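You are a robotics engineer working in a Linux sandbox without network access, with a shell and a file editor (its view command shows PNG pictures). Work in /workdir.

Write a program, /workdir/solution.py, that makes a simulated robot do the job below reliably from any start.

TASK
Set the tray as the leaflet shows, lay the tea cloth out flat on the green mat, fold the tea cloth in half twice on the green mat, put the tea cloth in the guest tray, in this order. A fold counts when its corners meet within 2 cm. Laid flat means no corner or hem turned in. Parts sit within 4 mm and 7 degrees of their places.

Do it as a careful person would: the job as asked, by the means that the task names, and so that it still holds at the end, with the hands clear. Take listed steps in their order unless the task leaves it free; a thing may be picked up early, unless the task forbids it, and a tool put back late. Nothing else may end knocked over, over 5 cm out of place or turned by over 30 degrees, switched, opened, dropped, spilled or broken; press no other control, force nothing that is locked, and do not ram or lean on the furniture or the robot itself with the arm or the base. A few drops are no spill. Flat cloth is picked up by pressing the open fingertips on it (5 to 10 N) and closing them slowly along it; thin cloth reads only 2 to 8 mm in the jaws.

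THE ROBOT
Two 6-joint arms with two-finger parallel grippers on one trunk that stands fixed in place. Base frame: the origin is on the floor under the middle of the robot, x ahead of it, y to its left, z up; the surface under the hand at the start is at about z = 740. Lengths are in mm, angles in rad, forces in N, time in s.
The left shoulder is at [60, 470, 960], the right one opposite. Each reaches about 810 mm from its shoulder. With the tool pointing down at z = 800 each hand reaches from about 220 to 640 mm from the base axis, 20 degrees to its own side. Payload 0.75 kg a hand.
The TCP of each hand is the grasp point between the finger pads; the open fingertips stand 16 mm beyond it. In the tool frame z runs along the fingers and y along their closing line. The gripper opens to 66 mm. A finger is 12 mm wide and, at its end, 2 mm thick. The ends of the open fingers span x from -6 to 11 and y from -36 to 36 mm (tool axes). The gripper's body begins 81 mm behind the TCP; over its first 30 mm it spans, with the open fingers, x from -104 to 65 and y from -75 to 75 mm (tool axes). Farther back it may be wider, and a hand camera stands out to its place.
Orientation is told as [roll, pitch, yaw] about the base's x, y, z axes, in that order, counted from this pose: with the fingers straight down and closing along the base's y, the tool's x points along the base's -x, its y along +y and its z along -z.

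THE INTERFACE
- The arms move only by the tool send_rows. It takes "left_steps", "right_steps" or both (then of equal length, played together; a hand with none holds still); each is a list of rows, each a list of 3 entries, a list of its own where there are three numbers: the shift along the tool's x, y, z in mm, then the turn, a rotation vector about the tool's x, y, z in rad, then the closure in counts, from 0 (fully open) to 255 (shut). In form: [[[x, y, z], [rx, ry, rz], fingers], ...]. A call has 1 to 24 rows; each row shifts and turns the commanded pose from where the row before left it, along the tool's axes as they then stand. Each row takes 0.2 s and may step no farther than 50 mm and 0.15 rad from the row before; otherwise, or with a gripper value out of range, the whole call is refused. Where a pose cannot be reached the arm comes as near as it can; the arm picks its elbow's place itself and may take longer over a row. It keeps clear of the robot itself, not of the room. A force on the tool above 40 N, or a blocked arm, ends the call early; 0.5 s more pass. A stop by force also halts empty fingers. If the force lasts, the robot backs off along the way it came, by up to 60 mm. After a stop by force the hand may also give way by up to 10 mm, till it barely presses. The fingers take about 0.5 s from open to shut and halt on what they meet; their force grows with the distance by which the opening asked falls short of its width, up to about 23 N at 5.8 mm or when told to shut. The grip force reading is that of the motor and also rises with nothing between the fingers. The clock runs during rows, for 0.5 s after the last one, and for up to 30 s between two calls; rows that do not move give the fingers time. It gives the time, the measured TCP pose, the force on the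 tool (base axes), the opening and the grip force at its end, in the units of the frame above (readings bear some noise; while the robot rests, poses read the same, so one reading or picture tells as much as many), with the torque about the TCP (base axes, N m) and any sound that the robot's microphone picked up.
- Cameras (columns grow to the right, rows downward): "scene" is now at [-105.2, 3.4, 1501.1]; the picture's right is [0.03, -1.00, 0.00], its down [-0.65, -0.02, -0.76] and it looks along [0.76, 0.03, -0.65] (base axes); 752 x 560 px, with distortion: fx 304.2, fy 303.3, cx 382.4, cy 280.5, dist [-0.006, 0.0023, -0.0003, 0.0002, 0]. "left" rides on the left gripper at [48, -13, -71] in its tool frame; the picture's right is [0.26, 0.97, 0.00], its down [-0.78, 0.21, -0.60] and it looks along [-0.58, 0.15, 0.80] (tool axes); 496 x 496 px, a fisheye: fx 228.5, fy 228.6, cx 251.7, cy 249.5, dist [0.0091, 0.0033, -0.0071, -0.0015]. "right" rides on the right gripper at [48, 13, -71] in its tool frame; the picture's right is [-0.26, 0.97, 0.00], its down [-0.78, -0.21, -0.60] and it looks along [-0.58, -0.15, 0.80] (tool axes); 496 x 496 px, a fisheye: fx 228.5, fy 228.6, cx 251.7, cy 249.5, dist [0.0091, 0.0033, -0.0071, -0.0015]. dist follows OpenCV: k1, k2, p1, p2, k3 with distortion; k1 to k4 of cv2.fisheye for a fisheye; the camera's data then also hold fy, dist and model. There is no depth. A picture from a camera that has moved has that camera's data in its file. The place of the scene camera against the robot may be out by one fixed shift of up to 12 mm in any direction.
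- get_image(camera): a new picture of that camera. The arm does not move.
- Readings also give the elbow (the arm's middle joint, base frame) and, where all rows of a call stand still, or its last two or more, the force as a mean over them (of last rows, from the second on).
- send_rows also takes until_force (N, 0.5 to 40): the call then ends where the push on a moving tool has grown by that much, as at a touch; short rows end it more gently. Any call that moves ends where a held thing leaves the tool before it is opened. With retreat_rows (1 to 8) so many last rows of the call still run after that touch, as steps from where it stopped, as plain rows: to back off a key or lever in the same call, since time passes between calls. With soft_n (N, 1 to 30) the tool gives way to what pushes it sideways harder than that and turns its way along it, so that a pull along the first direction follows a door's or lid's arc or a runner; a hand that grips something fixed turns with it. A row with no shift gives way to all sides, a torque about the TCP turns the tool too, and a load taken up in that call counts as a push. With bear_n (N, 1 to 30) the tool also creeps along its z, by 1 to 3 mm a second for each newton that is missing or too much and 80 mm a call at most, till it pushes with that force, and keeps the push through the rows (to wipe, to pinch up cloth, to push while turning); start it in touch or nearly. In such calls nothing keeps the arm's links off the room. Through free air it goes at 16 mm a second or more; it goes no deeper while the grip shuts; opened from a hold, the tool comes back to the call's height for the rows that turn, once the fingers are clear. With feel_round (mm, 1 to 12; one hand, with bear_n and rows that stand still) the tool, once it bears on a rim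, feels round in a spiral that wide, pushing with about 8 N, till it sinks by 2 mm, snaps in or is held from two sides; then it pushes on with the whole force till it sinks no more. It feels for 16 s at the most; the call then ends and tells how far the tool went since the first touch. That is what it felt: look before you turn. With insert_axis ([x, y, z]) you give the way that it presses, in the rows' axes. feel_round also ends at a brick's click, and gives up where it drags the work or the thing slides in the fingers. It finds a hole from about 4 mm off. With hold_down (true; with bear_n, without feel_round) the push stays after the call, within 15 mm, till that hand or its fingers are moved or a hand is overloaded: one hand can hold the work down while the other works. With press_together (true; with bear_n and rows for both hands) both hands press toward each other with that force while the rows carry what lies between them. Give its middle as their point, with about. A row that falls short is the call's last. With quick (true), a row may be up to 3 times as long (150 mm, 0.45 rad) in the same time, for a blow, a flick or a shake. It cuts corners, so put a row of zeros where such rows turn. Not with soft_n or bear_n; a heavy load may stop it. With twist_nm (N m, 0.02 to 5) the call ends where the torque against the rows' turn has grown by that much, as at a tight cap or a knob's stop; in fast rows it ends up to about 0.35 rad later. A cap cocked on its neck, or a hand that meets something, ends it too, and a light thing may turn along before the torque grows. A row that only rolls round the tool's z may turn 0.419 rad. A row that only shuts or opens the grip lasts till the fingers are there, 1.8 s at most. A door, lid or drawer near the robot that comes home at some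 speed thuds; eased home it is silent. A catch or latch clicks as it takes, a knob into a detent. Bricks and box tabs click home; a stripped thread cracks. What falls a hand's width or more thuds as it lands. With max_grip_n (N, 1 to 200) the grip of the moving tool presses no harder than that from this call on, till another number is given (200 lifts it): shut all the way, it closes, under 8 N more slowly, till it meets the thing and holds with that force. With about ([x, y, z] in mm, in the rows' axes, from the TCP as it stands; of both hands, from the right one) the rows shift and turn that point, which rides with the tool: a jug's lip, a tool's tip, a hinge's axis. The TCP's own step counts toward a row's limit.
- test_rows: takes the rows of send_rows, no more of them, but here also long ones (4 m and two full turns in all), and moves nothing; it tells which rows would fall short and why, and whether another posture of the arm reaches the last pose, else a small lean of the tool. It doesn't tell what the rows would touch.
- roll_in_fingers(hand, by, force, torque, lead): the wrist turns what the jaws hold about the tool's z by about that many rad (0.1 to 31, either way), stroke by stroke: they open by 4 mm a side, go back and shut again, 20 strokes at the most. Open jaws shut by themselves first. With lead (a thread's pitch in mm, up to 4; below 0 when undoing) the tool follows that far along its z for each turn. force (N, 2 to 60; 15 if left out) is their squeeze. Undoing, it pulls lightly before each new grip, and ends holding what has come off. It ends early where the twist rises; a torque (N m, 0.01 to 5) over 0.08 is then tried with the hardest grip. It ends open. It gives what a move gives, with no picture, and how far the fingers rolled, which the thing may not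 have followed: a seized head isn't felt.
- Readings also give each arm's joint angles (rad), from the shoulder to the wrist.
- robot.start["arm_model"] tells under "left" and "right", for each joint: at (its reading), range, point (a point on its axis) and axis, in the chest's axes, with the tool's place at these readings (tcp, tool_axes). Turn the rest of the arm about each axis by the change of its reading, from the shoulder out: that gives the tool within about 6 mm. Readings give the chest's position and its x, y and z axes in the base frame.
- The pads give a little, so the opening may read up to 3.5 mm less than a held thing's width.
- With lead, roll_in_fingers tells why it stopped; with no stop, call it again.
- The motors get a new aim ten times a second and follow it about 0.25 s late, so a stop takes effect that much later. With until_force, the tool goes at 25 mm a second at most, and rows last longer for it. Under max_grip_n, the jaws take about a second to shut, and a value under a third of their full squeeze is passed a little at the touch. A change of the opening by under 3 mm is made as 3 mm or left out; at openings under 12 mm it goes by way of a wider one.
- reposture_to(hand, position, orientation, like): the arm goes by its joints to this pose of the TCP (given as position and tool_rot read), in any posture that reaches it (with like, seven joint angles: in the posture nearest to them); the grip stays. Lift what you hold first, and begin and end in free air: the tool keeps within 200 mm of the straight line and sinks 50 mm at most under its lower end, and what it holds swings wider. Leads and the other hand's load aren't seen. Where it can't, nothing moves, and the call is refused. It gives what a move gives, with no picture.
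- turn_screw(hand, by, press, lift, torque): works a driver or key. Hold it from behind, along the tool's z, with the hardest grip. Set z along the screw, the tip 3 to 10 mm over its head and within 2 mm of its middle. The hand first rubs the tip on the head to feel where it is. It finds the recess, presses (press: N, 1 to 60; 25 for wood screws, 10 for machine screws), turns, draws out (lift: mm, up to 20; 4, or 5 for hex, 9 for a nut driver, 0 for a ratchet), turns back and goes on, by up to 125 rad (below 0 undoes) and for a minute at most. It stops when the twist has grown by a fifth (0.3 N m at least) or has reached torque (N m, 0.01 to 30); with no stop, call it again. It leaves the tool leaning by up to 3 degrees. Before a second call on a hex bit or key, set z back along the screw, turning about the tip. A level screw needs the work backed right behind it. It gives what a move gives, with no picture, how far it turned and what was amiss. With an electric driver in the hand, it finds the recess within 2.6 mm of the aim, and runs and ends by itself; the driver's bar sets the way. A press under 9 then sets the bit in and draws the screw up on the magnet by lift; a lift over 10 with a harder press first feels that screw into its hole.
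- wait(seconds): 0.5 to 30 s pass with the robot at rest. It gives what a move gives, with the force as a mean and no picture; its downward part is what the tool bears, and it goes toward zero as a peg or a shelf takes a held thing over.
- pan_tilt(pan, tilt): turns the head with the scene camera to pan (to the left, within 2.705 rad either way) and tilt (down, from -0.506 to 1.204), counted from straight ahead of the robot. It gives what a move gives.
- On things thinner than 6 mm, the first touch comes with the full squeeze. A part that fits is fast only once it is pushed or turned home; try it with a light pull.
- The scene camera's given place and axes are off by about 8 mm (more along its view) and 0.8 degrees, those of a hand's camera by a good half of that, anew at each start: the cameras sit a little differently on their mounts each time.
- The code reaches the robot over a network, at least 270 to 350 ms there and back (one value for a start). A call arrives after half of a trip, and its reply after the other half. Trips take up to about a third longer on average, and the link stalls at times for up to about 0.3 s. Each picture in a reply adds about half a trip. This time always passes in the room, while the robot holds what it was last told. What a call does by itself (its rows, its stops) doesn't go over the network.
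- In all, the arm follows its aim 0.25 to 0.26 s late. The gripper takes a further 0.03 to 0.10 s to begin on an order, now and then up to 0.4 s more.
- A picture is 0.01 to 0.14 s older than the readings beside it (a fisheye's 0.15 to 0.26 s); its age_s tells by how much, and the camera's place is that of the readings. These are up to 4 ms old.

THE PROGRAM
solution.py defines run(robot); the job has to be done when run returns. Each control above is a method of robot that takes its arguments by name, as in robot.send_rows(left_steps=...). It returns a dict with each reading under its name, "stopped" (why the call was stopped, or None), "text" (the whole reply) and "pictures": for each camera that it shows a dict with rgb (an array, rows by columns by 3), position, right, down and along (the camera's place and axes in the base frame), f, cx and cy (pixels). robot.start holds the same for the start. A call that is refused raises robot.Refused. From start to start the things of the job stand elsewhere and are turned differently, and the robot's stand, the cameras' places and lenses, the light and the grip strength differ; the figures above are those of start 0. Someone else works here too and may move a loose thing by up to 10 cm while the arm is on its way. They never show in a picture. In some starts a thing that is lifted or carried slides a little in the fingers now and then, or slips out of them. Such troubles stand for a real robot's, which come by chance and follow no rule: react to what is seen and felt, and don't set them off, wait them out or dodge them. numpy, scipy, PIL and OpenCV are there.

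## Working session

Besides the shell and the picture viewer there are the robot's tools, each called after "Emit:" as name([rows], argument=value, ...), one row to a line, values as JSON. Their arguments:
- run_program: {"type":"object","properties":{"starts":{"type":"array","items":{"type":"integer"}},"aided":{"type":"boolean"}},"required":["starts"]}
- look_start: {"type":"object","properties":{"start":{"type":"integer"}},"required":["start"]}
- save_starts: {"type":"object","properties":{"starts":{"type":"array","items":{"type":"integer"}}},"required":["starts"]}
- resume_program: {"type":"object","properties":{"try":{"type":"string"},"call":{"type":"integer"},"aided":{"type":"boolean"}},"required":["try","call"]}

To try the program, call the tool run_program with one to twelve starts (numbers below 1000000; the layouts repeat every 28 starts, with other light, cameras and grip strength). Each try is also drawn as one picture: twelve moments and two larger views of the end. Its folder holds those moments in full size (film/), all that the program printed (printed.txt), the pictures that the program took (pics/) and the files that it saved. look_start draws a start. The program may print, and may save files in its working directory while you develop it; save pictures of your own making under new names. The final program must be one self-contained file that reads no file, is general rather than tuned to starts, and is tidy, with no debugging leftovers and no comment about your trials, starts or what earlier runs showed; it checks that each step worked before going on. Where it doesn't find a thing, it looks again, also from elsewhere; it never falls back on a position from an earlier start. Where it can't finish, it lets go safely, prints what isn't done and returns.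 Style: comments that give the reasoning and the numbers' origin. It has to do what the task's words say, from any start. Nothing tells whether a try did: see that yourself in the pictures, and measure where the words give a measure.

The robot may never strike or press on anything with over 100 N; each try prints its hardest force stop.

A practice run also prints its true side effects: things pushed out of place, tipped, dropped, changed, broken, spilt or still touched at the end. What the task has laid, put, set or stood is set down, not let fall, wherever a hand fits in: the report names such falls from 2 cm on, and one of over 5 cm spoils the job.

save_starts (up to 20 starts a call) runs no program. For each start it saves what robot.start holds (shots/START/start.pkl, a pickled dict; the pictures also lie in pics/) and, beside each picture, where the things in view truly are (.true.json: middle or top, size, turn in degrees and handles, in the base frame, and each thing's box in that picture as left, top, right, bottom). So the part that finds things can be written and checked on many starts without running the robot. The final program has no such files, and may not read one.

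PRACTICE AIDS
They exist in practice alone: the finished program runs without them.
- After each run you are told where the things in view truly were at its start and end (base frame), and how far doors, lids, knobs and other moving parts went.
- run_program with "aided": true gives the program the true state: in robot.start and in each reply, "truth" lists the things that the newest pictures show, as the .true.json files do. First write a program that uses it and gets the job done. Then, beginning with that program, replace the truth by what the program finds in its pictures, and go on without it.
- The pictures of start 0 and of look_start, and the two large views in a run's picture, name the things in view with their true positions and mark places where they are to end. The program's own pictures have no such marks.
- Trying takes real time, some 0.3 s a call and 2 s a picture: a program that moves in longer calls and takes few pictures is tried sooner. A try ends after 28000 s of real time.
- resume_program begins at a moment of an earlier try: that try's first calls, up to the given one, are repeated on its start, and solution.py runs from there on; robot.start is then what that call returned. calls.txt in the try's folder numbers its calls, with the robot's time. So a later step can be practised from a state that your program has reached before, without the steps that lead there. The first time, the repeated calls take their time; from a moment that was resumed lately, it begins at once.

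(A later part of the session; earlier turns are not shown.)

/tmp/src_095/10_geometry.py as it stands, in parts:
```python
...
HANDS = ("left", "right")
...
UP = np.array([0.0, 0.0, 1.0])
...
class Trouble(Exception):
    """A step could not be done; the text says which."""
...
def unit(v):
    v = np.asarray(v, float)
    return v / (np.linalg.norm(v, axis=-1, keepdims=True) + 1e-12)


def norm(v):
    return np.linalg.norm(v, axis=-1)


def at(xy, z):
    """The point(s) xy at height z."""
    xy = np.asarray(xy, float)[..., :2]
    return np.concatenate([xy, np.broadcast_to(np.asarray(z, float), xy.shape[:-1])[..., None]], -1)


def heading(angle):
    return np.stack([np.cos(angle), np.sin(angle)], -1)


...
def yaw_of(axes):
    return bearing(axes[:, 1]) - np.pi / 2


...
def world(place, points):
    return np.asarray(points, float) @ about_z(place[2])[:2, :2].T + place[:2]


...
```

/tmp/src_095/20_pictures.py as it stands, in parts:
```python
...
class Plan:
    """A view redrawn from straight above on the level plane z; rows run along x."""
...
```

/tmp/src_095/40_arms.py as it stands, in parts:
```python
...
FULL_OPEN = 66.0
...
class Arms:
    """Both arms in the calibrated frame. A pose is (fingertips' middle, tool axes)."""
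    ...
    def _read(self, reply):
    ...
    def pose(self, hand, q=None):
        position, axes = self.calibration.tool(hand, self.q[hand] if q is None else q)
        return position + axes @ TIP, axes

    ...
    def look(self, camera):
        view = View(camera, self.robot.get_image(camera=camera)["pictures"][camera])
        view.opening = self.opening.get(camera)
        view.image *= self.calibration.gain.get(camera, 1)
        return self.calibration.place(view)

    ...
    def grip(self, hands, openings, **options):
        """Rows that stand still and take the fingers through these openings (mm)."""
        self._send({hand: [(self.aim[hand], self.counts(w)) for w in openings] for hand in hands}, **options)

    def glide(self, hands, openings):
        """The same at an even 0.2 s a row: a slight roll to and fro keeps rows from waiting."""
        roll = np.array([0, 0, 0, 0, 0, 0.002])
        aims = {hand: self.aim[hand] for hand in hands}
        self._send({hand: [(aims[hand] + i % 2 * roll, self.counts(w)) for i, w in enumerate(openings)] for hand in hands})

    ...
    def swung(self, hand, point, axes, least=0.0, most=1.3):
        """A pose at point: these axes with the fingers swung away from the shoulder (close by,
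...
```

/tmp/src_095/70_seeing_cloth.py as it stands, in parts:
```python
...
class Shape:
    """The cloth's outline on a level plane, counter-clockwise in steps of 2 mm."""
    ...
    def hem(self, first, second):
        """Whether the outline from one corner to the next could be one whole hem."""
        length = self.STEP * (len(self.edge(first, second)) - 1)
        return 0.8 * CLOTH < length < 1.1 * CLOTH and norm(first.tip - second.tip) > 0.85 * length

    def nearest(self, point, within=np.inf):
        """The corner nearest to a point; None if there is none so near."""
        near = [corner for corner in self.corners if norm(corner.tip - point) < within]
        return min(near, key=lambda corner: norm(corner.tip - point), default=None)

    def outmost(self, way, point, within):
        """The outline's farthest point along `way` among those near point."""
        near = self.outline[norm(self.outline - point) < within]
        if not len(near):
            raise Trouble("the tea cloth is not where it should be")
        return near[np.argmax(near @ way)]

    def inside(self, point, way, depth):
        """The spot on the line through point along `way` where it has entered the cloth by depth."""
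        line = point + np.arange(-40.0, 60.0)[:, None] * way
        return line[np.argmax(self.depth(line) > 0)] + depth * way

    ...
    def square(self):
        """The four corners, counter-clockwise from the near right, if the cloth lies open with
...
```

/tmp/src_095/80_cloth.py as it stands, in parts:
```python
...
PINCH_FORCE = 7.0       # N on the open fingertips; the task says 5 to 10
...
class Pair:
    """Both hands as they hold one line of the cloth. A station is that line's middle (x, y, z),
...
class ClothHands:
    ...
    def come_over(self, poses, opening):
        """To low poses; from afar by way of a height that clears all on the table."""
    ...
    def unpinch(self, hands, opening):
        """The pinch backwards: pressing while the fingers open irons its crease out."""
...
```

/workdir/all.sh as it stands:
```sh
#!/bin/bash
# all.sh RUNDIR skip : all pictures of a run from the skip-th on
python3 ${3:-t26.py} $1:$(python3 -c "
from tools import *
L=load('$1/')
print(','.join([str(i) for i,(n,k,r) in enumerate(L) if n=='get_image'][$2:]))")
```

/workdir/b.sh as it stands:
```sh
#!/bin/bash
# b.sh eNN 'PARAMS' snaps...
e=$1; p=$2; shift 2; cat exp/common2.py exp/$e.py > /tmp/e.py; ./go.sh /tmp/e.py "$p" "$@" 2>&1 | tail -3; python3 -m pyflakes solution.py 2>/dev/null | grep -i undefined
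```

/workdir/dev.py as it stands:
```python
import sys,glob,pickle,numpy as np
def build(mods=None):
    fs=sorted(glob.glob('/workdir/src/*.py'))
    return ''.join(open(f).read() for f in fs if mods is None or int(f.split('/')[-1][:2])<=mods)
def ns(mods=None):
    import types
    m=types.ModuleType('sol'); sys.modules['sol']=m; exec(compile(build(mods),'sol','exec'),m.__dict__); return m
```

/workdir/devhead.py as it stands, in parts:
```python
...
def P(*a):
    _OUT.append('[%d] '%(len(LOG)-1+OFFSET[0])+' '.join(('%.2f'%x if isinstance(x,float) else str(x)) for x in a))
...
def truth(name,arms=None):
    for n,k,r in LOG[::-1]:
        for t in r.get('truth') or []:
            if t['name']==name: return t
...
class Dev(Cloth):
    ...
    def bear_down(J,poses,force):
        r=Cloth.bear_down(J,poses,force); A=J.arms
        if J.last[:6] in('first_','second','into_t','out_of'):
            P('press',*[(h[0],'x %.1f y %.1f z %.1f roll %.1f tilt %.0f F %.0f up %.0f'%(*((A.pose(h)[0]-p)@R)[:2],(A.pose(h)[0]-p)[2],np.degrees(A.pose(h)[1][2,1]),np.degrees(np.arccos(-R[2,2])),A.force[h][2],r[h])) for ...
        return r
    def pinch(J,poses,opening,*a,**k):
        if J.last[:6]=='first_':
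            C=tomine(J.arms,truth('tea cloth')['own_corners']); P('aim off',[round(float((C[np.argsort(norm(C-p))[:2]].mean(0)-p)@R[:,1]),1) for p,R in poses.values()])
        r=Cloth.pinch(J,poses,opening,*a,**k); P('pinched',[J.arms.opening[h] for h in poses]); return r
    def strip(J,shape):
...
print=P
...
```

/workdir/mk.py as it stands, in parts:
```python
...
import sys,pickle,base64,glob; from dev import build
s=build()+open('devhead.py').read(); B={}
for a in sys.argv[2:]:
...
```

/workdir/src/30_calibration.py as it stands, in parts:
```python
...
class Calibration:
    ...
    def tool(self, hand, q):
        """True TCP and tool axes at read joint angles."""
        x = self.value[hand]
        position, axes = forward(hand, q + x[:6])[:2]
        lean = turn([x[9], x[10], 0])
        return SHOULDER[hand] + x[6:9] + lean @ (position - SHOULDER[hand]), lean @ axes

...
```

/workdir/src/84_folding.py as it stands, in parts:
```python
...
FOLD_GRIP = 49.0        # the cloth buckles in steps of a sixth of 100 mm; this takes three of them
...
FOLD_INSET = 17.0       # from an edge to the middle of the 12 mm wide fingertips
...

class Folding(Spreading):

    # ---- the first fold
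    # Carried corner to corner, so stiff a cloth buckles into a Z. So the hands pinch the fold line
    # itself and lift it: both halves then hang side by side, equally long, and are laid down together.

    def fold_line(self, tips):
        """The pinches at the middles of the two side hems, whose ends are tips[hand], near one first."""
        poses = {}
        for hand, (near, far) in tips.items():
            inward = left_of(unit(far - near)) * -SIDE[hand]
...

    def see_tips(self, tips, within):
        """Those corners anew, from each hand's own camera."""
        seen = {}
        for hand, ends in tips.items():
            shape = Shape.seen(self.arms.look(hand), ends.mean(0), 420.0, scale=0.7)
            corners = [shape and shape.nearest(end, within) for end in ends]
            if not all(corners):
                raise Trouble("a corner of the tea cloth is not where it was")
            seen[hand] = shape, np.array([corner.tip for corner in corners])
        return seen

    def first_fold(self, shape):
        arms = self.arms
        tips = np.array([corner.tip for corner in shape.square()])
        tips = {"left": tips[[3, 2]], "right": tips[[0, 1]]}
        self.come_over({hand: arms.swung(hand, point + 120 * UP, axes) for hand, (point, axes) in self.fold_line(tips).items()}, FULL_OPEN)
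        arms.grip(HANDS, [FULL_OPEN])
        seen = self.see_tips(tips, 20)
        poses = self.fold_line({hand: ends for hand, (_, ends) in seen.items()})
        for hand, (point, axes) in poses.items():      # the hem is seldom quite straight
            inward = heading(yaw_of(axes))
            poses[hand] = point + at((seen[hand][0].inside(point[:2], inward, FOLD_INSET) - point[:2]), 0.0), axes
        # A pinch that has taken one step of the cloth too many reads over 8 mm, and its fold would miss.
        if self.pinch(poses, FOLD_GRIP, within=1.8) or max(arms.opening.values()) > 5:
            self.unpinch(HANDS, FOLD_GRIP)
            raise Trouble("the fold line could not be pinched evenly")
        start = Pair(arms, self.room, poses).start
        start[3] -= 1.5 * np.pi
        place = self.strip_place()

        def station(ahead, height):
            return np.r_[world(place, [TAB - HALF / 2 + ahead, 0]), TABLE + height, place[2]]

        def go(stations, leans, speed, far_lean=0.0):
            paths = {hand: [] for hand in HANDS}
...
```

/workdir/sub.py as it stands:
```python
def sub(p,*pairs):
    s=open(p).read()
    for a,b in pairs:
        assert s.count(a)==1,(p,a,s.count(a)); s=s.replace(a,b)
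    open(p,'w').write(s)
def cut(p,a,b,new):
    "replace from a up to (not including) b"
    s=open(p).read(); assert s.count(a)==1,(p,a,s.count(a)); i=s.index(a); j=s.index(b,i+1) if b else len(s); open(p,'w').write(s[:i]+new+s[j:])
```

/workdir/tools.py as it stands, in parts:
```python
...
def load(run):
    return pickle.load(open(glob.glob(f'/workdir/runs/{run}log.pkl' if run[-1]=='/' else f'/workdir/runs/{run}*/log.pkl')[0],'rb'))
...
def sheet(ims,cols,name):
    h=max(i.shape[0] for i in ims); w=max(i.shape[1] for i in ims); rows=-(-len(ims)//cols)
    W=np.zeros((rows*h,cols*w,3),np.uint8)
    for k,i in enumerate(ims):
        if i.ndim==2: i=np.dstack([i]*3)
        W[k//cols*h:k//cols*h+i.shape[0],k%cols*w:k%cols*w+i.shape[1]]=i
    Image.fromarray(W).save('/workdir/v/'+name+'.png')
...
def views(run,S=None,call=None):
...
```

```bash
cd /workdir
python3 - <<'E'
from sub import *
cut('src/84_folding.py','    def first_fold(self, shape):','        start = Pair(','''    def pinch_fold_line(self, shape):
        """Pinch the middles of both side hems. Returns the poses."""
        arms = self.arms
        tips = np.array([corner.tip for corner in shape.square()])
        tips = {"left": tips[[3, 2]], "right": tips[[0, 1]]}
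        bias = dict(BIAS)
        for _ in range(3):
            self.come_over({hand: arms.swung(hand, point + 120 * UP, axes)
                            for hand, (point, axes) in self.fold_line(tips).items()}, FULL_OPEN)
            arms.grip(HANDS, [FULL_OPEN])
            seen = self.see_tips(tips, 25)
            tips = {hand: ends for hand, (_, ends) in seen.items()}
            poses = self.fold_line({hand: ends + bias[hand] * unit(ends[1] - ends[0]) for hand, ends in tips.items()})
            for hand, (point, axes) in poses.items():      # the hem is seldom quite straight
                poses[hand] = at(seen[hand][0].inside(point[:2], heading(yaw_of(axes)), FOLD_INSET), point[2]), axes
            # A pinch that has taken one step of the cloth too many reads over 8 mm.
            if not self.pinch(poses, FOLD_GRIP, within=1.8) and max(arms.opening.values()) < 5:
                # If the crease has formed a step beside the middle, one half is 33 mm the longer.
                arms.grip(HANDS, [0])
                drawn = self.see_tips({hand: ends + 0.063 * (ends[::-1] - ends) for hand, ends in tips.items()}, 28)
                longer = {hand: np.diff(norm(ends - arms.pose(hand)[0][:2]))[0] for hand, (_, ends) in drawn.items()}
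                print(longer)
                if max(map(abs, longer.values())) < 15:
                    return poses
                bias = {hand: 4.0 * np.sign(longer[hand]) * (abs(longer[hand]) >= 15) for hand in HANDS}
            self.unpinch(HANDS, FOLD_GRIP)
        raise Trouble("the fold line could not be pinched evenly")

    def first_fold(self, shape):
        arms = self.arms
        poses = self.pinch_fold_line(shape)
''')
open('src/84_folding.py','a').write('BIAS = {"left": 0.0, "right": 0.0}\n')
sub('devhead.py',("P('pinched',[J.arms.opening[h] for h in poses]); return r","P('pinched',[J.arms.opening[h] for h in poses],truth('tea cloth')['own_corners']); return r"))
E
./b.sh e69 'OLD=True;BIAS={"left":-3.,"right":2.}' 085_start14:87
```

```text
(no output)
```

Emit:
resume_program(try="085_start14", call=87, aided=true)

```text
start 14: the program ran to its end; ended at 232 s after 16 calls; force stops 0; side effects: gt cloth is still touched; picture: runs/100_start14/film.png
truly, at the start (base frame, mm): drip bowl middle [545.0, 394.0, 755.0], turned 175.0 degrees; tea mug middle [604.0, 204.0, 777.0], turned -75.0 degrees; tea infuser middle [726.0, 281.0, 764.0], turned 142.0 degrees; mug lid middle [609.0, 306.0, 754.0], turned -152.0 degrees; tea cloth middle [392.0, 307.0, 760.0], its own corners [[312.0, 383.0, 750.0], [327.0, 214.0, 749.0], [462.0, 222.0, 745.0], [467.0, 399.0, 745.0]], 32% lying open; green mat top [465.0, -70.0, 740.0], turned -90.0 degrees; tray top [413.0, -400.0, 746.0], turned -90.0 degrees; bamboo basket middle [394.0, 307.0, 755.0], turned -87.0 degrees
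truly, at the end (base frame, mm): tea mug middle [604.0, 204.0, 777.0], turned -75.0 degrees; tea infuser middle [726.0, 281.0, 764.0], turned 142.0 degrees; mug lid middle [609.0, 306.0, 754.0], turned -152.0 degrees; tea cloth middle [461.0, -50.0, 746.0], its own corners [[327.0, 106.0, 741.0], [328.0, -196.0, 741.0], [587.0, -200.0, 744.0], [587.0, 101.0, 743.0]], 88% lying open; green mat top [465.0, -70.0, 740.0], turned -90.0 degrees; tray top [413.0, -400.0, 746.0], turned -90.0 degrees; guest tray middle [460.0, -400.0, 748.0], turned 180.0 degrees; bamboo basket middle [394.0, 307.0, 755.0], turned -87.0 degrees; guest tray leaflet middle [794.0, -75.0, 873.0], turned -93.0 degrees
```

```bash
cd /workdir; cat runs/100*/out.txt; ./all.sh 100_start14 1
```

```text
[87] RESUME 085_start14:87
[89] SURVEY in t 205 area 0.96 lack 0.8 1.00 749.00 [[301, 99, 741], [310, -199, 741], [601, -196, 744], [601, 100, 743]] [298, 296, 300, 291, 421, 417]
[89] SNAP
[89] > first_fold
[93] aim off [5.5, -0.3]
[95] press ('l', 'x -0.2 y -1.0 z 1.0 roll -0.4 tilt 0 F 5 up -2') ('r', 'x 1.8 y -1.8 z 1.5 roll -0.2 tilt 0 F 6 up -2')
[98] press ('r', 'x 0.9 y -1.7 z 1.9 roll -0.2 tilt 0 F 5 up -2')
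[101] pinched [2.3, 2.4] [[327.0, 106.0, 741.0], [328.0, -196.0, 741.0], [587.0, -200.0, 744.0], [587.0, 101.0, 743.0]]
[103] Traceback (most recent call last):
  File "solution.py", line 2423, in go
    try: f(Rec(robot))
         ~^^^^^^^^^^^^
  File "solution.py", line 2547, in run
    A,extra=resume(robot); J=job(A,extra); s=J.survey(); place=J.first_fold(s); snap(A,things=J.room.things); st(A,'strip'); P(place)
                                                               ~~~~~~~~~~~~^^^
  File "solution.py", line 2446, in f
    self.last=name; return getattr(Cloth,name)(self,*a,**k)
                           ~~~~~~~~~~~~~~~~~~~^^^^^^^^^^^^^
  File "solution.py", line 2164, in first_fold
    poses = self.pinch_fold_line(shape)
  File "solution.py", line 2153, in pinch_fold_line
    drawn = self.see_tips({hand: ends + 0.063 * (ends[::-1] - ends) for hand, ends in tips.items()}, 28)
  File "solution.py", line 2130, in see_tips
    raise Trouble("a corner of the tea cloth is not where it was")
<run_path>.Trouble: a corner of the tea cloth is not where it was

[103] real 42.78
```

View /workdir/v/a.png

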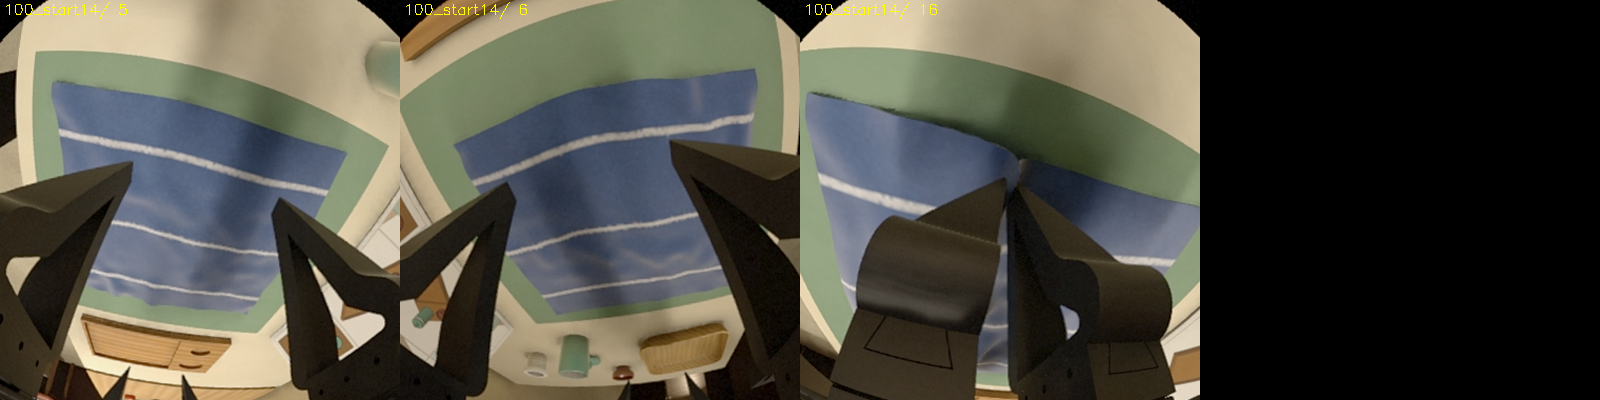

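```bash
cd /workdir && python3 - <<'E'
from sub import *
sub('src/84_folding.py',('self.pinch(poses, FOLD_GRIP, within=1.8)','self.pinch(poses, FOLD_GRIP, 48.0, within=1.8)'),('ends + 0.063 * (ends[::-1] - ends) for hand, ends in tips.items()}, 28)','ends + 0.09 * (ends[::-1] - ends) for hand, ends in tips.items()}, 35)'))
E
./b.sh e69 'OLD=True;BIAS={"left":-3.,"right":2.}' 085_start14:87
```

```text
(no output)
```

Emit:
resume_program(try="085_start14", call=87, aided=true)

```text
start 14: the program ran to its end; ended at 233 s after 13 calls; force stops 0; side effects: gt cloth is still touched; picture: runs/101_start14/film.png
truly, at the start (base frame, mm): drip bowl middle [545.0, 394.0, 755.0], turned 175.0 degrees; tea mug middle [604.0, 204.0, 777.0], turned -75.0 degrees; tea infuser middle [726.0, 281.0, 764.0], turned 142.0 degrees; mug lid middle [609.0, 306.0, 754.0], turned -152.0 degrees; tea cloth middle [392.0, 307.0, 760.0], its own corners [[312.0, 383.0, 750.0], [327.0, 214.0, 749.0], [462.0, 222.0, 745.0], [467.0, 399.0, 745.0]], 32% lying open; green mat top [465.0, -70.0, 740.0], turned -90.0 degrees; tray top [413.0, -400.0, 746.0], turned -90.0 degrees; bamboo basket middle [394.0, 307.0, 755.0], turned -87.0 degrees
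truly, at the end (base frame, mm): drip bowl middle [545.0, 394.0, 755.0], turned 175.0 degrees; tea mug middle [604.0, 204.0, 777.0], turned -75.0 degrees; tea infuser middle [726.0, 281.0, 764.0], turned 142.0 degrees; mug lid middle [609.0, 306.0, 754.0], turned -152.0 degrees; tea cloth middle [460.0, -50.0, 753.0], its own corners [[340.0, 108.0, 741.0], [334.0, -192.0, 741.0], [574.0, -201.0, 744.0], [577.0, 99.0, 743.0]], 81% lying open; green mat top [465.0, -70.0, 740.0], turned -90.0 degrees; tray top [413.0, -400.0, 746.0], turned -90.0 degrees; guest tray middle [460.0, -400.0, 748.0], turned 180.0 degrees; bamboo basket middle [394.0, 307.0, 755.0], turned -87.0 degrees; guest tray leaflet middle [794.0, -75.0, 873.0], turned -93.0 degrees
```

```bash
cd /workdir; cat runs/101*/out.txt; ./all.sh 101_start14 3
```

```text
[87] RESUME 085_start14:87
[89] SURVEY in t 205 area 0.96 lack 0.8 1.00 749.00 [[301, 99, 741], [310, -199, 741], [601, -196, 744], [601, 100, 743]] [298, 296, 300, 291, 421, 417]
[89] SNAP
[89] > first_fold
[93] aim off [5.4, -0.5]
[95] press ('l', 'x -0.9 y -0.1 z 1.0 roll 0.2 tilt 0 F 5 up -2') ('r', 'x 2.1 y -0.9 z 1.5 roll 0.0 tilt 0 F 9 up -2')
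[98] pinched [2.3, 2.3] [[339.0, 108.0, 741.0], [333.0, -192.0, 741.0], [574.0, -201.0, 744.0], [578.0, 99.0, 743.0]]
[100] Traceback (most recent call last):
  File "solution.py", line 2423, in go
    try: f(Rec(robot))
         ~^^^^^^^^^^^^
  File "solution.py", line 2547, in run
    A,extra=resume(robot); J=job(A,extra); s=J.survey(); place=J.first_fold(s); snap(A,things=J.room.things); st(A,'strip'); P(place)
                                                               ~~~~~~~~~~~~^^^
  File "solution.py", line 2446, in f
    self.last=name; return getattr(Cloth,name)(self,*a,**k)
                           ~~~~~~~~~~~~~~~~~~~^^^^^^^^^^^^^
  File "solution.py", line 2164, in first_fold
    poses = self.pinch_fold_line(shape)
  File "solution.py", line 2153, in pinch_fold_line
    drawn = self.see_tips({hand: ends + 0.09 * (ends[::-1] - ends) for hand, ends in tips.items()}, 35)
  File "solution.py", line 2130, in see_tips
    raise Trouble("a corner of the tea cloth is not where it was")
<run_path>.Trouble: a corner of the tea cloth is not where it was

[100] real 50.24
```

View /workdir/v/a.png

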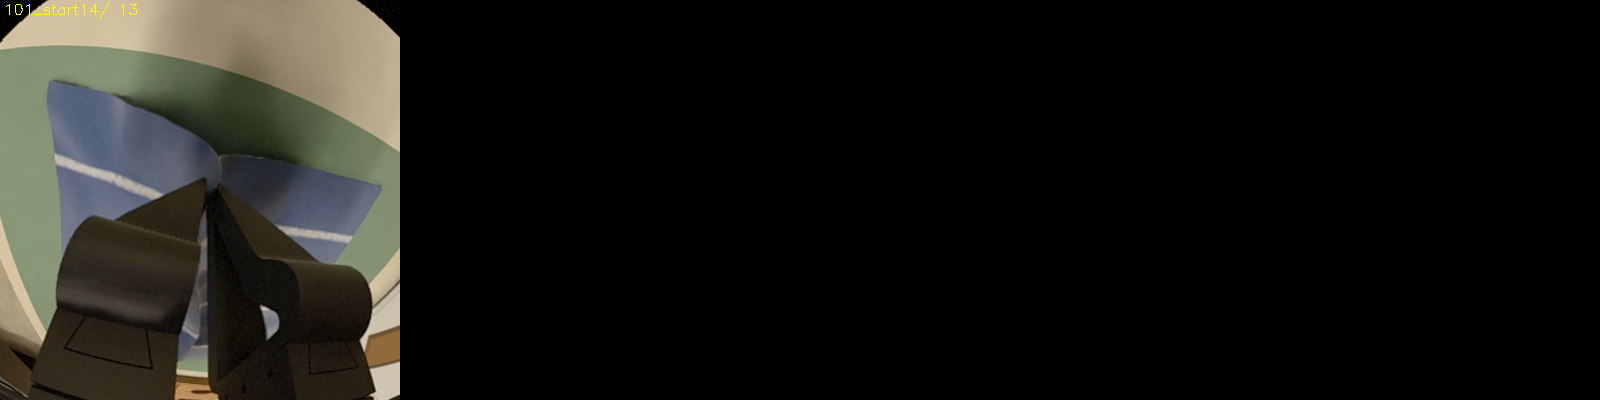

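```bash
cd /workdir && python3 - <<'E'
from sub import *
cut('src/84_folding.py','    def see_tips(self, tips, within):','    def pinch_fold_line','''    def see_tips(self, view, ends, within):
        """Those corners anew, from a hand's own camera."""
        shapes = [Shape.seen(view, end, 130.0, scale=0.5, least_area=800) for end in ends]
        corners = [shape and shape.nearest(end, within) for shape, end in zip(shapes, ends)]
        if not all(corners):
            raise Trouble("a corner of the tea cloth is not where it was")
        return np.array([corner.tip for corner in corners])

''')
cut('src/84_folding.py','            seen = self.see_tips(tips, 25)','            self.unpinch(HANDS, FOLD_GRIP)','''            views = {hand: arms.look(hand) for hand in HANDS}
            tips = {hand: self.see_tips(views[hand], ends, 25) for hand, ends in tips.items()}
            poses = self.fold_line({hand: ends + bias[hand] * unit(ends[1] - ends[0]) for hand, ends in tips.items()})
            for hand, (point, axes) in poses.items():      # the hem is seldom quite straight
                near = Shape.seen(views[hand], point, 130.0, scale=0.5, least_area=800)
                if near:
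                    poses[hand] = at(near.inside(point[:2], heading(yaw_of(axes)), FOLD_INSET), point[2]), axes
            # A pinch that has taken one step of the cloth too many reads over 8 mm.
            if not self.pinch(poses, FOLD_GRIP, 48.0, within=1.8) and max(arms.opening.values()) < 5:
                # If the crease has formed a step beside the middle, one half is 33 mm the longer.
                arms.grip(HANDS, [0])
                drawn = {hand: self.see_tips(arms.look(hand), ends + 0.1 * (ends[::-1] - ends), 35) for hand, ends in tips.items()}
                longer = {hand: np.diff(norm(ends - arms.pose(hand)[0][:2]))[0] for hand, ends in drawn.items()}
                print(longer)
                if max(map(abs, longer.values())) < 15:
                    return poses
                bias = {hand: 4.0 * np.sign(longer[hand]) * (abs(longer[hand]) >= 15) for hand in HANDS}
''')
E
./b.sh e69 'OLD=True;BIAS={"left":-3.,"right":2.}' 085_start14:87
```

```text
(no output)
```

Emit:
resume_program(try="085_start14", call=87, aided=true)

```text
start 14: the program ran to its end; ended at 262 s after 26 calls; force stops 0; side effects: none; picture: runs/102_start14/film.png
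truly, at the start (base frame, mm): drip bowl middle [545.0, 394.0, 755.0], turned 175.0 degrees; tea mug middle [604.0, 204.0, 777.0], turned -75.0 degrees; tea infuser middle [726.0, 281.0, 764.0], turned 142.0 degrees; mug lid middle [609.0, 306.0, 754.0], turned -152.0 degrees; tea cloth middle [392.0, 307.0, 760.0], its own corners [[312.0, 383.0, 750.0], [327.0, 214.0, 749.0], [462.0, 222.0, 745.0], [467.0, 399.0, 745.0]], 32% lying open; green mat top [465.0, -70.0, 740.0], turned -90.0 degrees; tray top [413.0, -400.0, 746.0], turned -90.0 degrees; bamboo basket middle [394.0, 307.0, 755.0], turned -87.0 degrees
truly, at the end (base frame, mm): drip bowl middle [545.0, 394.0, 755.0], turned 175.0 degrees; tea mug middle [604.0, 204.0, 777.0], turned -75.0 degrees; tea infuser middle [726.0, 281.0, 764.0], turned 142.0 degrees; mug lid middle [609.0, 306.0, 754.0], turned -152.0 degrees; tea cloth middle [462.0, -53.0, 745.0], its own corners [[342.0, 102.0, 741.0], [333.0, -193.0, 741.0], [594.0, -195.0, 744.0], [577.0, 99.0, 743.0]], 83% lying open; green mat top [465.0, -70.0, 740.0], turned -90.0 degrees; tray top [413.0, -400.0, 746.0], turned -90.0 degrees; guest tray middle [460.0, -400.0, 748.0], turned 180.0 degrees; bamboo basket middle [394.0, 307.0, 755.0], turned -87.0 degrees; guest tray leaflet middle [794.0, -75.0, 873.0], turned -93.0 degrees
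```

```bash
cd /workdir; cat runs/102*/out.txt; ./all.sh 102_start14 3
```

```text
[87] RESUME 085_start14:87
[89] SURVEY in t 205 area 0.96 lack 0.8 1.00 749.00 [[301, 99, 741], [310, -199, 741], [601, -196, 744], [601, 100, 743]] [298, 296, 300, 291, 421, 417]
[89] SNAP
[89] > first_fold
[93] aim off [5.5, -0.4]
[95] press ('l', 'x -0.6 y 0.4 z 0.9 roll 0.0 tilt 0 F 5 up -2') ('r', 'x 1.7 y -0.6 z 1.5 roll 0.1 tilt 0 F 7 up -2')
[98] pinched [2.3, 2.3] [[340.0, 106.0, 741.0], [336.0, -193.0, 741.0], [575.0, -201.0, 744.0], [577.0, 99.0, 743.0]]
[101] {'left': np.float64(21.69396957391932), 'right': np.float64(-0.8910490231338031)}
[107] press ('l', 'x -8.5 y 8.2 z 4.7 roll 1.9 tilt 18 F 2 up -17') ('r', 'x -0.6 y -3.4 z 3.0 roll -0.8 tilt 18 F 4 up -2')
[113] Traceback (most recent call last):
  File "solution.py", line 2422, in go
    try: f(Rec(robot))
         ~^^^^^^^^^^^^
  File "solution.py", line 2546, in run
    A,extra=resume(robot); J=job(A,extra); s=J.survey(); place=J.first_fold(s); snap(A,things=J.room.things); st(A,'strip'); P(place)
                                                               ~~~~~~~~~~~~^^^
  File "solution.py", line 2445, in f
    self.last=name; return getattr(Cloth,name)(self,*a,**k)
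                           ~~~~~~~~~~~~~~~~~~~^^^^^^^^^^^^^
  File "solution.py", line 2163, in first_fold
    poses = self.pinch_fold_line(shape)
  File "solution.py", line 2142, in pinch_fold_line
    tips = {hand: self.see_tips(views[hand], ends, 25) for hand, ends in tips.items()}
                  ~~~~~~~~~~~~~^^^^^^^^^^^^^^^^^^^^^^^
  File "solution.py", line 2128, in see_tips
    raise Trouble("a corner of the tea cloth is not where it was")
<run_path>.Trouble: a corner of the tea cloth is not where it was

[113] real 92.64
```

View /workdir/v/a.png

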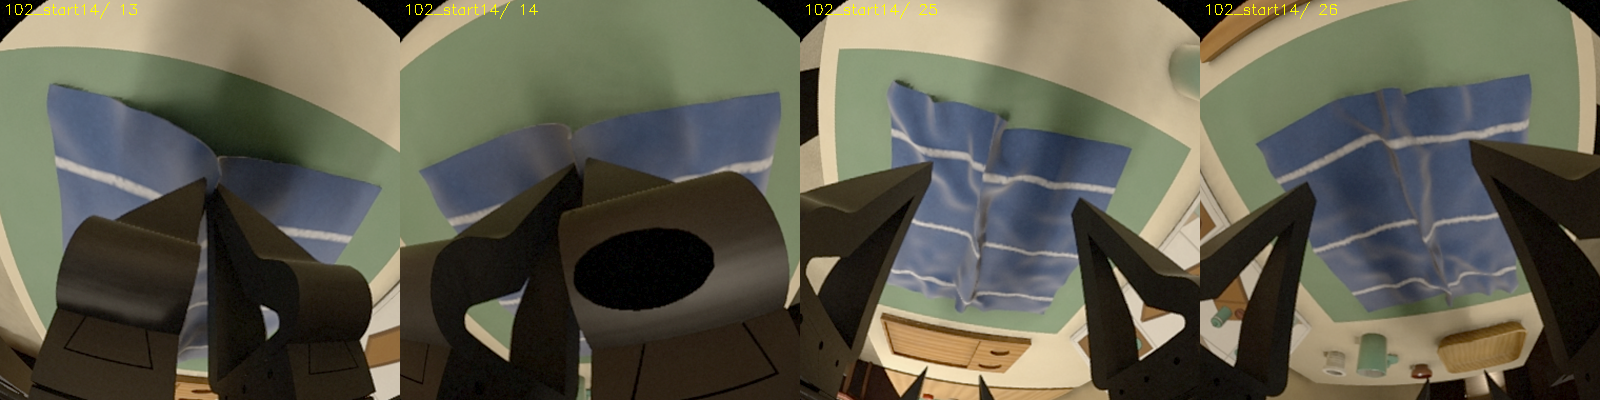

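```bash
cd /workdir && cat > t41.py <<'E'
"fold-1 pinches: true finger offset d (tool y) and the shift of the hem"
import sys,re,glob,pickle; from tools import *
import dev
S=dev.ns(); np.set_printoptions(precision=1,suppress=True,linewidth=200)
for d in sorted(sum([glob.glob(f'runs/{r}*/') for r in sys.argv[1:]],[])):
    try: txt=open(d+'out.txt').read()
    except: continue
    ks=[int(k) for k in re.findall(r'\[(\d+)\] aim off',txt)]
    if not ks: continue
    off=int(re.match(r'\[(\d+)\]',txt)[1]) if 'RESUME' in txt else 0
    L=pickle.load(open(d+'log.pkl','rb')); sn=pickle.load(open(d+'snap.pkl','rb')); v=pickle.loads(sn[max(sn)])[1]
    A=S.Arms.__new__(S.Arms); A.q={}; A.opening={}; A.force={}; A.calibration=S.Calibration(v['mat'],v['tray']); A.calibration.value=v
    m=[t['top'] for n,k,r in L for t in r.get('truth') or [] if t['name']=='green mat'][0]
    def cor(i):
        for n,k,r in L[i::-1]:
            for t in r.get('truth') or []:
                if t['name']=='tea cloth': return S.world(v['mat'],np.array(t['own_corners'])[:,:2]-m[:2])
    for k in ks:
        e=[int(x) for x in re.findall(r'\[(\d+)\] pinched',txt) if int(x)>k]
        if not e: continue
        e=e[0]-off; C0=cor(e-3); C1=cor(e); o=[]
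        for h in S.HANDS:
            A._read(L[e-3][2]); p,R=A.pose(h); A._read(L[e-1][2]); p2=A.pose(h)[0]; A._read(L[e][2]); p1=A.pose(h)[0]; ij=np.argsort(S.norm(C0-p[:2]))[:2]; ij=ij[np.argsort(C0[ij]@R[:2,1])]; y=R[:2,1]
            o+=[h[0],ij,'len %d'%S.norm(C0[ij[0]]-C0[ij[1]]),'in %.0f'%((p[:2]-C0[ij].mean(0))@-R[:2,0]),'d %.1f'%((p[:2]-C0[ij].mean(0))@y),'shut %.1f'%((p2-p)[:2]@y),'after %.1f'%((p1[:2]-C1[ij].mean(0))@y),'w',A.opening[h],'|']
        print(d[5:-1],*o)
E
python3 t41.py 083 084 085 096 097 098 099 10
```

```text
083_start18 l [0 3] len 297 in 22 d 8.3 shut -2.4 after -3.7 w 3.2 | r [2 1] len 294 in 10 d -1.0 shut 3.5 after 1.4 w 2.3 |
083_start21 l [0 3] len 296 in 23 d 4.3 shut -1.2 after 1.7 w 2.9 | r [2 1] len 291 in 11 d 2.2 shut -2.7 after 6.0 w 2.2 |
083_start22 l [0 3] len 291 in 20 d 9.9 shut 2.5 after 11.5 w 3.3 | r [2 1] len 299 in 11 d -0.9 shut 0.2 after -0.0 w 2.4 |
083_start26 l [2 1] len 293 in 10 d -5.9 shut -0.7 after -1.6 w 2.7 | r [0 3] len 291 in 22 d -0.3 shut -1.0 after 4.2 w 2.3 |
083_start8 l [0 3] len 297 in 25 d 5.7 shut 0.3 after 0.7 w 2.1 | r [2 1] len 299 in 10 d 2.6 shut 0.6 after 3.2 w 2.1 |
084_start1 l [0 3] len 289 in 22 d 10.7 shut 0.8 after 16.0 w 2.4 | r [2 1] len 292 in 10 d 1.6 shut 1.0 after 3.5 w 2.4 |
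084_start14 l [3 2] len 295 in 8 d 5.4 shut -1.1 after 6.8 w 9.4 | r [1 0] len 296 in 25 d -3.0 shut 1.5 after -0.1 w 1.9 |
084_start17 l [3 2] len 298 in 12 d 6.0 shut -1.0 after 6.1 w 8.6 | r [1 0] len 295 in 23 d -0.2 shut -1.2 after 4.1 w 1.9 |
084_start43 l [1 0] len 291 in 28 d 1.6 shut -1.8 after -0.2 w 2.4 | r [3 2] len 299 in 8 d 8.8 shut 1.0 after 13.7 w 2.7 |
085_start14 l [0 3] len 300 in 20 d -1.8 shut 0.4 after 1.0 w 2.3 | r [2 1] len 291 in 15 d 1.1 shut 2.6 after 1.2 w 2.3 |
085_start18 l [3 2] len 297 in 12 d -0.9 shut 1.0 after -0.8 w 2.3 | r [1 0] len 295 in 22 d 2.8 shut -0.9 after -0.2 w 2.3 |
085_start21 l [3 2] len 297 in 9 d -0.4 shut -0.6 after -1.7 w 2.2 | r [1 0] len 295 in 27 d 0.4 shut -2.7 after -2.6 w 2.2 |
085_start26 l [1 0] len 290 in 24 d 3.4 shut -0.5 after -1.8 w 2.3 | r [3 2] len 296 in 8 d -0.5 shut 1.1 after 1.0 w 2.3 |
085_start9 l [0 3] len 298 in 24 d -0.5 shut -0.2 after 2.3 w 2.2 | r [2 1] len 297 in 14 d 0.4 shut -1.5 after 2.8 w 2.2 |
096_start14 l [0 3] len 300 in 23 d 0.9 shut 1.2 after 2.7 w 2.4 | r [2 1] len 291 in 14 d 1.8 shut -2.2 after 2.0 w 2.2 |
097_start14 l [0 3] len 300 in 21 d -2.5 shut 1.4 after 2.6 w 2.3 | r [2 1] len 291 in 13 d 1.0 shut -1.7 after 2.9 w 2.3 |
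098_start14 l [0 3] len 299 in 20 d -4.6 shut 1.3 after -12.6 w 2.3 | r [2 1] len 291 in 14 d 1.0 shut -2.3 after 3.0 w 2.9 |
099_start14 l [0 3] len 299 in 21 d -5.3 shut -0.9 after -12.3 w 2.3 | r [2 1] len 289 in 14 d 0.7 shut -2.1 after 3.1 w 2.3 |
100_start14 l [0 3] len 299 in 20 d -6.7 shut 1.2 after -12.8 w 2.3 | r [2 1] len 291 in 12 d 0.4 shut -0.0 after -0.1 w 2.4 |
101_start14 l [0 3] len 300 in 20 d -5.6 shut -0.5 after -14.3 w 2.3 | r [2 1] len 291 in 11 d -0.3 shut -1.0 after 0.1 w 2.3 |
102_start14 l [0 3] len 299 in 20 d -5.6 shut -0.1 after -13.8 w 2.3 | r [2 1] len 291 in 12 d -0.2 shut -1.2 after 1.2 w 2.3 |
```

```bash
cd /workdir && cat > t42.py <<'E'
import sys,time; from tools import *
import dev
S=dev.ns(); np.set_printoptions(precision=1,suppress=True,linewidth=200); ims=[]
for run in sys.argv[1:]:
    run,_,rng=run.partition(':'); V,c,_=views(run+'/',S); L=load(run+'/'); lo=int(rng or 0)
    m=[w.truth['green mat']['top'] for w in V.values() if 'green mat' in w.truth][0]
    for h in ('left','right'):
        i=min(i for i,v in V.items() if v.name==h and i>=lo); v=V[i]
        C3=np.array(v.truth['tea cloth']['own_corners'],float); C=S.world(c.value['mat'],C3[:,:2]-m[:2])
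        tip=v.tcp+v.tool@S.TIP; ij=np.argsort(S.norm(C-tip[:2]))[:2]; ij=ij[np.argsort(C[ij,0])]; ends=C[ij]; u=S.unit(ends[1]-ends[0]); o=[]
        for e,z,s in zip(ends,C3[ij,2],(-1,1)):
            sh=S.Shape.seen(v,e,130.,scale=.5,least_area=800); k=sh.nearest(e,25)
            pl=S.Plan(v,e,80.,742,.4); im=np.clip(pl.image*1.3,0,255).astype(np.uint8).copy()
            px=lambda p:tuple(int(x) for x in ((p-pl.origin)/.4)[::-1])
            for p in sh.outline: cv2.circle(im,px(p),1,(255,255,0),-1)
            cv2.circle(im,px(e),4,(255,0,0),1); cv2.circle(im,px(k.tip),3,(0,255,255),-1); ims.append(im[::-1,::-1])
            near=sh.outline[S.norm(sh.outline-k.point)<9]
            o+=[((k.tip-e)@u,(k.point-e)@u,s*((near-e)@u*s).max(),z)]
        o=np.array(o); print(run,h,'tip',o[:,0],'point',o[:,1],'outmost',o[:,2],'z',o[:,3],'| means',o.mean(0)[:3])
sheet(ims,8,'a')
E
python3 t42.py 097_start14 099_start14 085_start9:97 085_start18:122 085_start21:112 085_start26:109
```

```text
097_start14 left tip [-4.4  0. ] point [ 1.  -0.3] outmost [-0.5  0.5] z [741. 743.] | means [-2.2  0.3 -0. ]
097_start14 right tip [-3.5 -0.9] point [0.6 1.1] outmost [-1.9  2.1] z [741. 744.] | means [-2.2  0.9  0.1]
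099_start14 left tip [-5.6 -0.3] point [-0.3 -1.3] outmost [-1. -0.] z [741. 743.] | means [-3.  -0.8 -0.5]
099_start14 right tip [-4.4 -0.9] point [-0.5  0.8] outmost [-1.7  2. ] z [741. 744.] | means [-2.7  0.1  0.1]
085_start9 left tip [-1.5 -0. ] point [ 0.6 -0.5] outmost [-0.1  0.6] z [741. 743.] | means [-0.8  0.   0.2]
085_start9 right tip [-4.9  1.9] point [-1.5  2.5] outmost [-3.2  2.9] z [742. 744.] | means [-1.5  0.5 -0.1]
085_start18 left tip [0.3 3.2] point [ 0.3 -1.7] outmost [-0.2  1. ] z [741. 741.] | means [ 1.8 -0.7  0.4]
085_start18 right tip [-5.9 -0.1] point [-3.1 -1.3] outmost [-3.2  1.3] z [745. 741.] | means [-3.  -2.2 -0.9]
085_start21 left tip [ 1.1 -1.7] point [ 2.  -2.6] outmost [ 0.6 -1.3] z [741. 741.] | means [-0.3 -0.3 -0.4]
085_start21 right tip [-4.7  2. ] point [0.1 2.2] outmost [-1.1  3.4] z [741. 746.] | means [-1.3  1.2  1.2]
085_start26 left tip [0.9 1.7] point [ 0.6 -2.2] outmost [-1.6 -0.3] z [744. 741.] | means [ 1.3 -0.8 -1. ]
085_start26 right tip [-1.   1.1] point [0.4 0.1] outmost [-1.7  1.2] z [744. 744.] | means [ 0.   0.2 -0.2]
```

View /workdir/v/a.png

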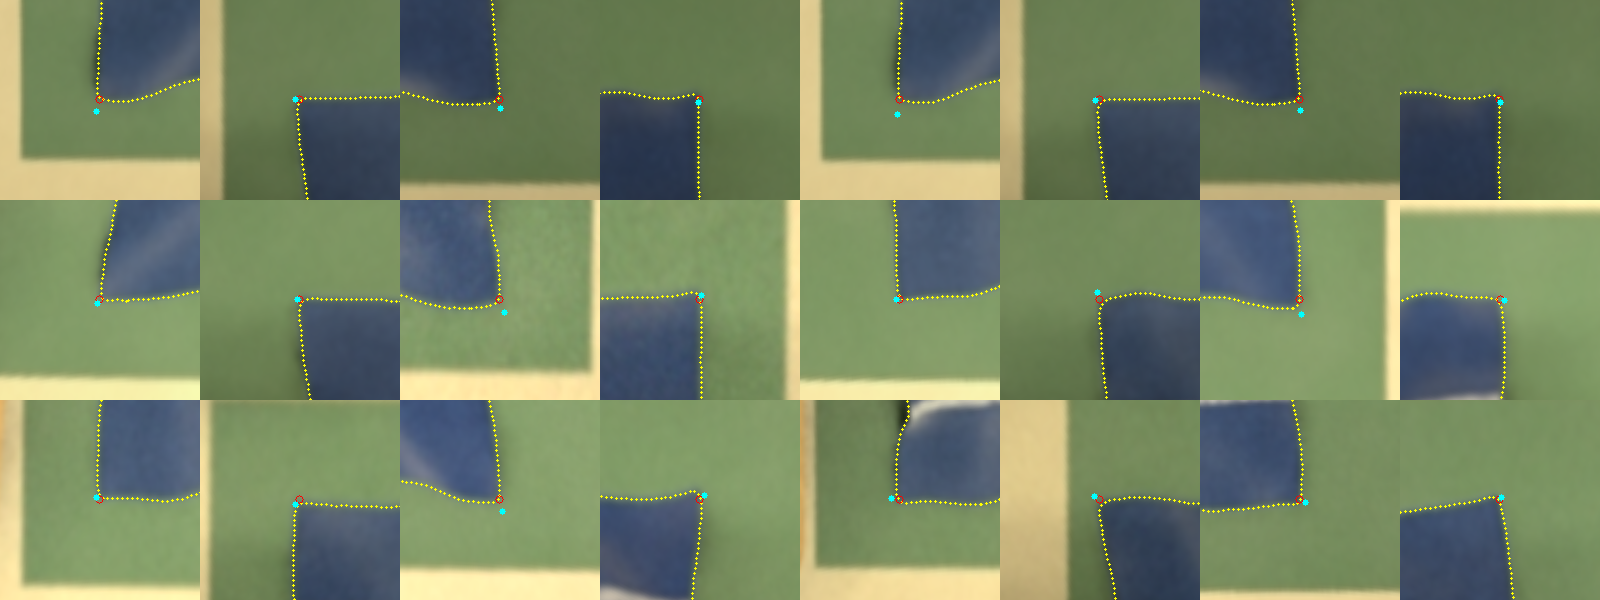

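```bash
cd /workdir
python3 - <<'E'
from sub import *
cut('src/84_folding.py','    def see_tips(self, view, ends, within):','        start = Pair(','''    def see_tips(self, view, ends, within):
        """Those corners anew, from a hand's own camera: the outline's ends along their hem."""
        tips = []
        for end, other in zip(ends, ends[::-1]):
            shape = Shape.seen(view, end, 130.0, scale=0.5, least_area=800)
            corner = shape and shape.nearest(end, within)
            if not corner:
                raise Trouble("a corner of the tea cloth is not where it was")
            way = unit(end - other)
            tips.append(corner.point + way * ((shape.outmost(way, corner.point, 9) - corner.point) @ way))
        return np.array(tips)

    def pinch_fold_line(self, shape):
        """Pinch the middles of both side hems. Returns the poses."""
        arms = self.arms
        tips = np.array([corner.tip for corner in shape.square()])
        tips = {"left": tips[[3, 2]], "right": tips[[0, 1]]}
        self.come_over({hand: arms.swung(hand, point + 120 * UP, axes) for hand, (point, axes) in self.fold_line(tips).items()}, FULL_OPEN)
        arms.grip(HANDS, [FULL_OPEN])
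        views = {hand: arms.look(hand) for hand in HANDS}
        tips = {hand: self.see_tips(views[hand], ends, 25) for hand, ends in tips.items()}
        poses = self.fold_line({hand: ends + self.bias[hand] * unit(ends[1] - ends[0]) for hand, ends in tips.items()})
        for hand, (point, axes) in poses.items():      # the hem is seldom quite straight
            near = Shape.seen(views[hand], point, 130.0, scale=0.5, least_area=800)
            if near:
                poses[hand] = at(near.inside(point[:2], heading(yaw_of(axes)), FOLD_INSET), point[2]), axes
        # A pinch that has taken one step of the cloth too many reads over 8 mm.
        if not self.pinch(poses, FOLD_GRIP, 48.0, within=1.8) and max(arms.opening.values()) < 5:
            # If the crease has formed a step beside the middle, one half looks some 25 mm the longer.
            arms.grip(HANDS, [0])
            drawn = {hand: self.see_tips(arms.look(hand), ends + 0.1 * (ends[::-1] - ends), 35) for hand, ends in tips.items()}
            longer = {hand: np.diff(norm(ends - arms.pose(hand)[0][:2]))[0] for hand, ends in drawn.items()}
            print(longer)
            if max(map(abs, longer.values())) < 15:
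                return poses
            self.bias = {hand: 3.0 * np.sign(longer[hand]) * (abs(longer[hand]) >= 15) for hand in HANDS}
        self.bear_down(poses, PINCH_FORCE - 1)
        arms.glide(HANDS, np.linspace(14, FULL_OPEN, 9))
        raise Trouble("the fold line could not be pinched evenly")

    def first_fold(self, shape):
        arms = self.arms
        poses = self.pinch_fold_line(shape)
''')
sub('src/84_folding.py',('BIAS = {"left": 0.0, "right": 0.0}\n',''),('class Folding(Spreading):\n','class Folding(Spreading):\n    bias = dict.fromkeys(HANDS, 0.0)    # how far beyond the middle the fold line is pinched\n'))
E
./b.sh e69 'OLD=True' 085_start14:87
```

```text
(no output)
```

Emit:
resume_program(try="085_start14", call=87, aided=true)

```text
start 14: the program ran to its end; ended at 365 s after 61 calls; force stops 0; side effects: none; picture: runs/103_start14/film.png
truly, at the start (base frame, mm): drip bowl middle [545.0, 394.0, 755.0], turned 175.0 degrees; tea mug middle [604.0, 204.0, 777.0], turned -75.0 degrees; tea infuser middle [726.0, 281.0, 764.0], turned 142.0 degrees; mug lid middle [609.0, 306.0, 754.0], turned -152.0 degrees; tea cloth middle [392.0, 307.0, 760.0], its own corners [[312.0, 383.0, 750.0], [327.0, 214.0, 749.0], [462.0, 222.0, 745.0], [467.0, 399.0, 745.0]], 32% lying open; green mat top [465.0, -70.0, 740.0], turned -90.0 degrees; tray top [413.0, -400.0, 746.0], turned -90.0 degrees; bamboo basket middle [394.0, 307.0, 755.0], turned -87.0 degrees
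truly, at the end (base frame, mm): drip bowl middle [545.0, 394.0, 755.0], turned 175.0 degrees; tea mug middle [604.0, 204.0, 777.0], turned -75.0 degrees; tea infuser middle [726.0, 281.0, 764.0], turned 142.0 degrees; mug lid middle [609.0, 306.0, 754.0], turned -152.0 degrees; tea cloth middle [389.0, -117.0, 747.0], its own corners [[465.0, -194.0, 751.0], [438.0, -190.0, 745.0], [451.0, -179.0, 741.0], [452.0, -195.0, 754.0]], 28% lying open; green mat top [465.0, -70.0, 740.0], turned -90.0 degrees; tray top [413.0, -400.0, 746.0], turned -90.0 degrees; guest tray middle [460.0, -400.0, 748.0], turned 180.0 degrees; bamboo basket middle [394.0, 307.0, 755.0], turned -87.0 degrees
```

```bash
cd /workdir; cat runs/103*/out.txt; ./all.sh 103_start14 5
```

```text
[87] RESUME 085_start14:87
[89] SURVEY in t 205 area 0.96 lack 0.8 1.00 749.00 [[301, 99, 741], [310, -199, 741], [601, -196, 744], [601, 100, 743]] [298, 296, 300, 291, 421, 417]
[89] SNAP
[89] > first_fold
[93] aim off [0.1, 0.3]
[95] press ('l', 'x -0.6 y -0.3 z 0.9 roll -0.1 tilt 0 F 5 up -2') ('r', 'x 0.9 y -0.9 z 1.5 roll 0.0 tilt 0 F 7 up -2')
[98] pinched [2.3, 2.3] [[328.0, 101.0, 741.0], [338.0, -197.0, 741.0], [574.0, -194.0, 744.0], [566.0, 104.0, 743.0]]
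[101] {'left': np.float64(-2.478685898181425), 'right': np.float64(-2.470039987764693)}
[113] SNAP
[114] strip tips [[343, -42, 751], [290, -639, 987]] w [2.0, 32.3] C [[322, -163, 741], [619, -161, 746], [632, -153, 741], [331, -169, 741]] [297, 301, 11, 15] 767.00
[114] [ 475.  -100.    -1.6]
[114] > second_fold
[116] raised tips [[365, -89, 849], [290, -639, 987]] w [2.3, 32.3] C [[317, -151, 745], [613, -157, 745], [625, -149, 741], [326, -156, 743]] [296, 299, 10, 14] 858.00
[121] under tips [[366, -90, 852], [347, -141, 761]] w [2.3, 66.0] C [[317, -150, 747], [613, -157, 745], [625, -149, 741], [326, -155, 744]] [296, 299, 10, 14] 860.00
[126] shut tips [[366, -90, 852], [347, -139, 760]] w [2.3, 2.4] C [[313, -143, 750], [611, -157, 745], [622, -150, 741], [328, -145, 741]] [298, 294, 15, 13] 861.00
[135] foot goal [ 450.  -100.    -1.6] seen [ 453.5 -118.8   -1.7] -1.68 true [[284, -181, 888], [436, -189, 746], [448, -182, 741], [281, -177, 876]] [152, 167, 5, 14]
[139] down tips [[440, -68, 754], [429, -170, 752]] w [2.3, 2.5] C [[425, -197, 765], [437, -190, 743], [449, -181, 741], [413, -190, 760]] [14, 37, 14, 15] 772.00
[148] SURVEY second_fold t 364 area 0.25 box 158 155 0.28 763.00 [[465, -194, 751], [438, -190, 745], [451, -179, 741], [452, -195, 754]] [27, 16, 13, 17, 21, 15]
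[148] SNAP
[148] [ 323.1 -150.9  744. ] [ 395.4 -119.9   -0. ] (array([158. , 155.3]), 1.0059486583876422)
[148] real 374.51
```

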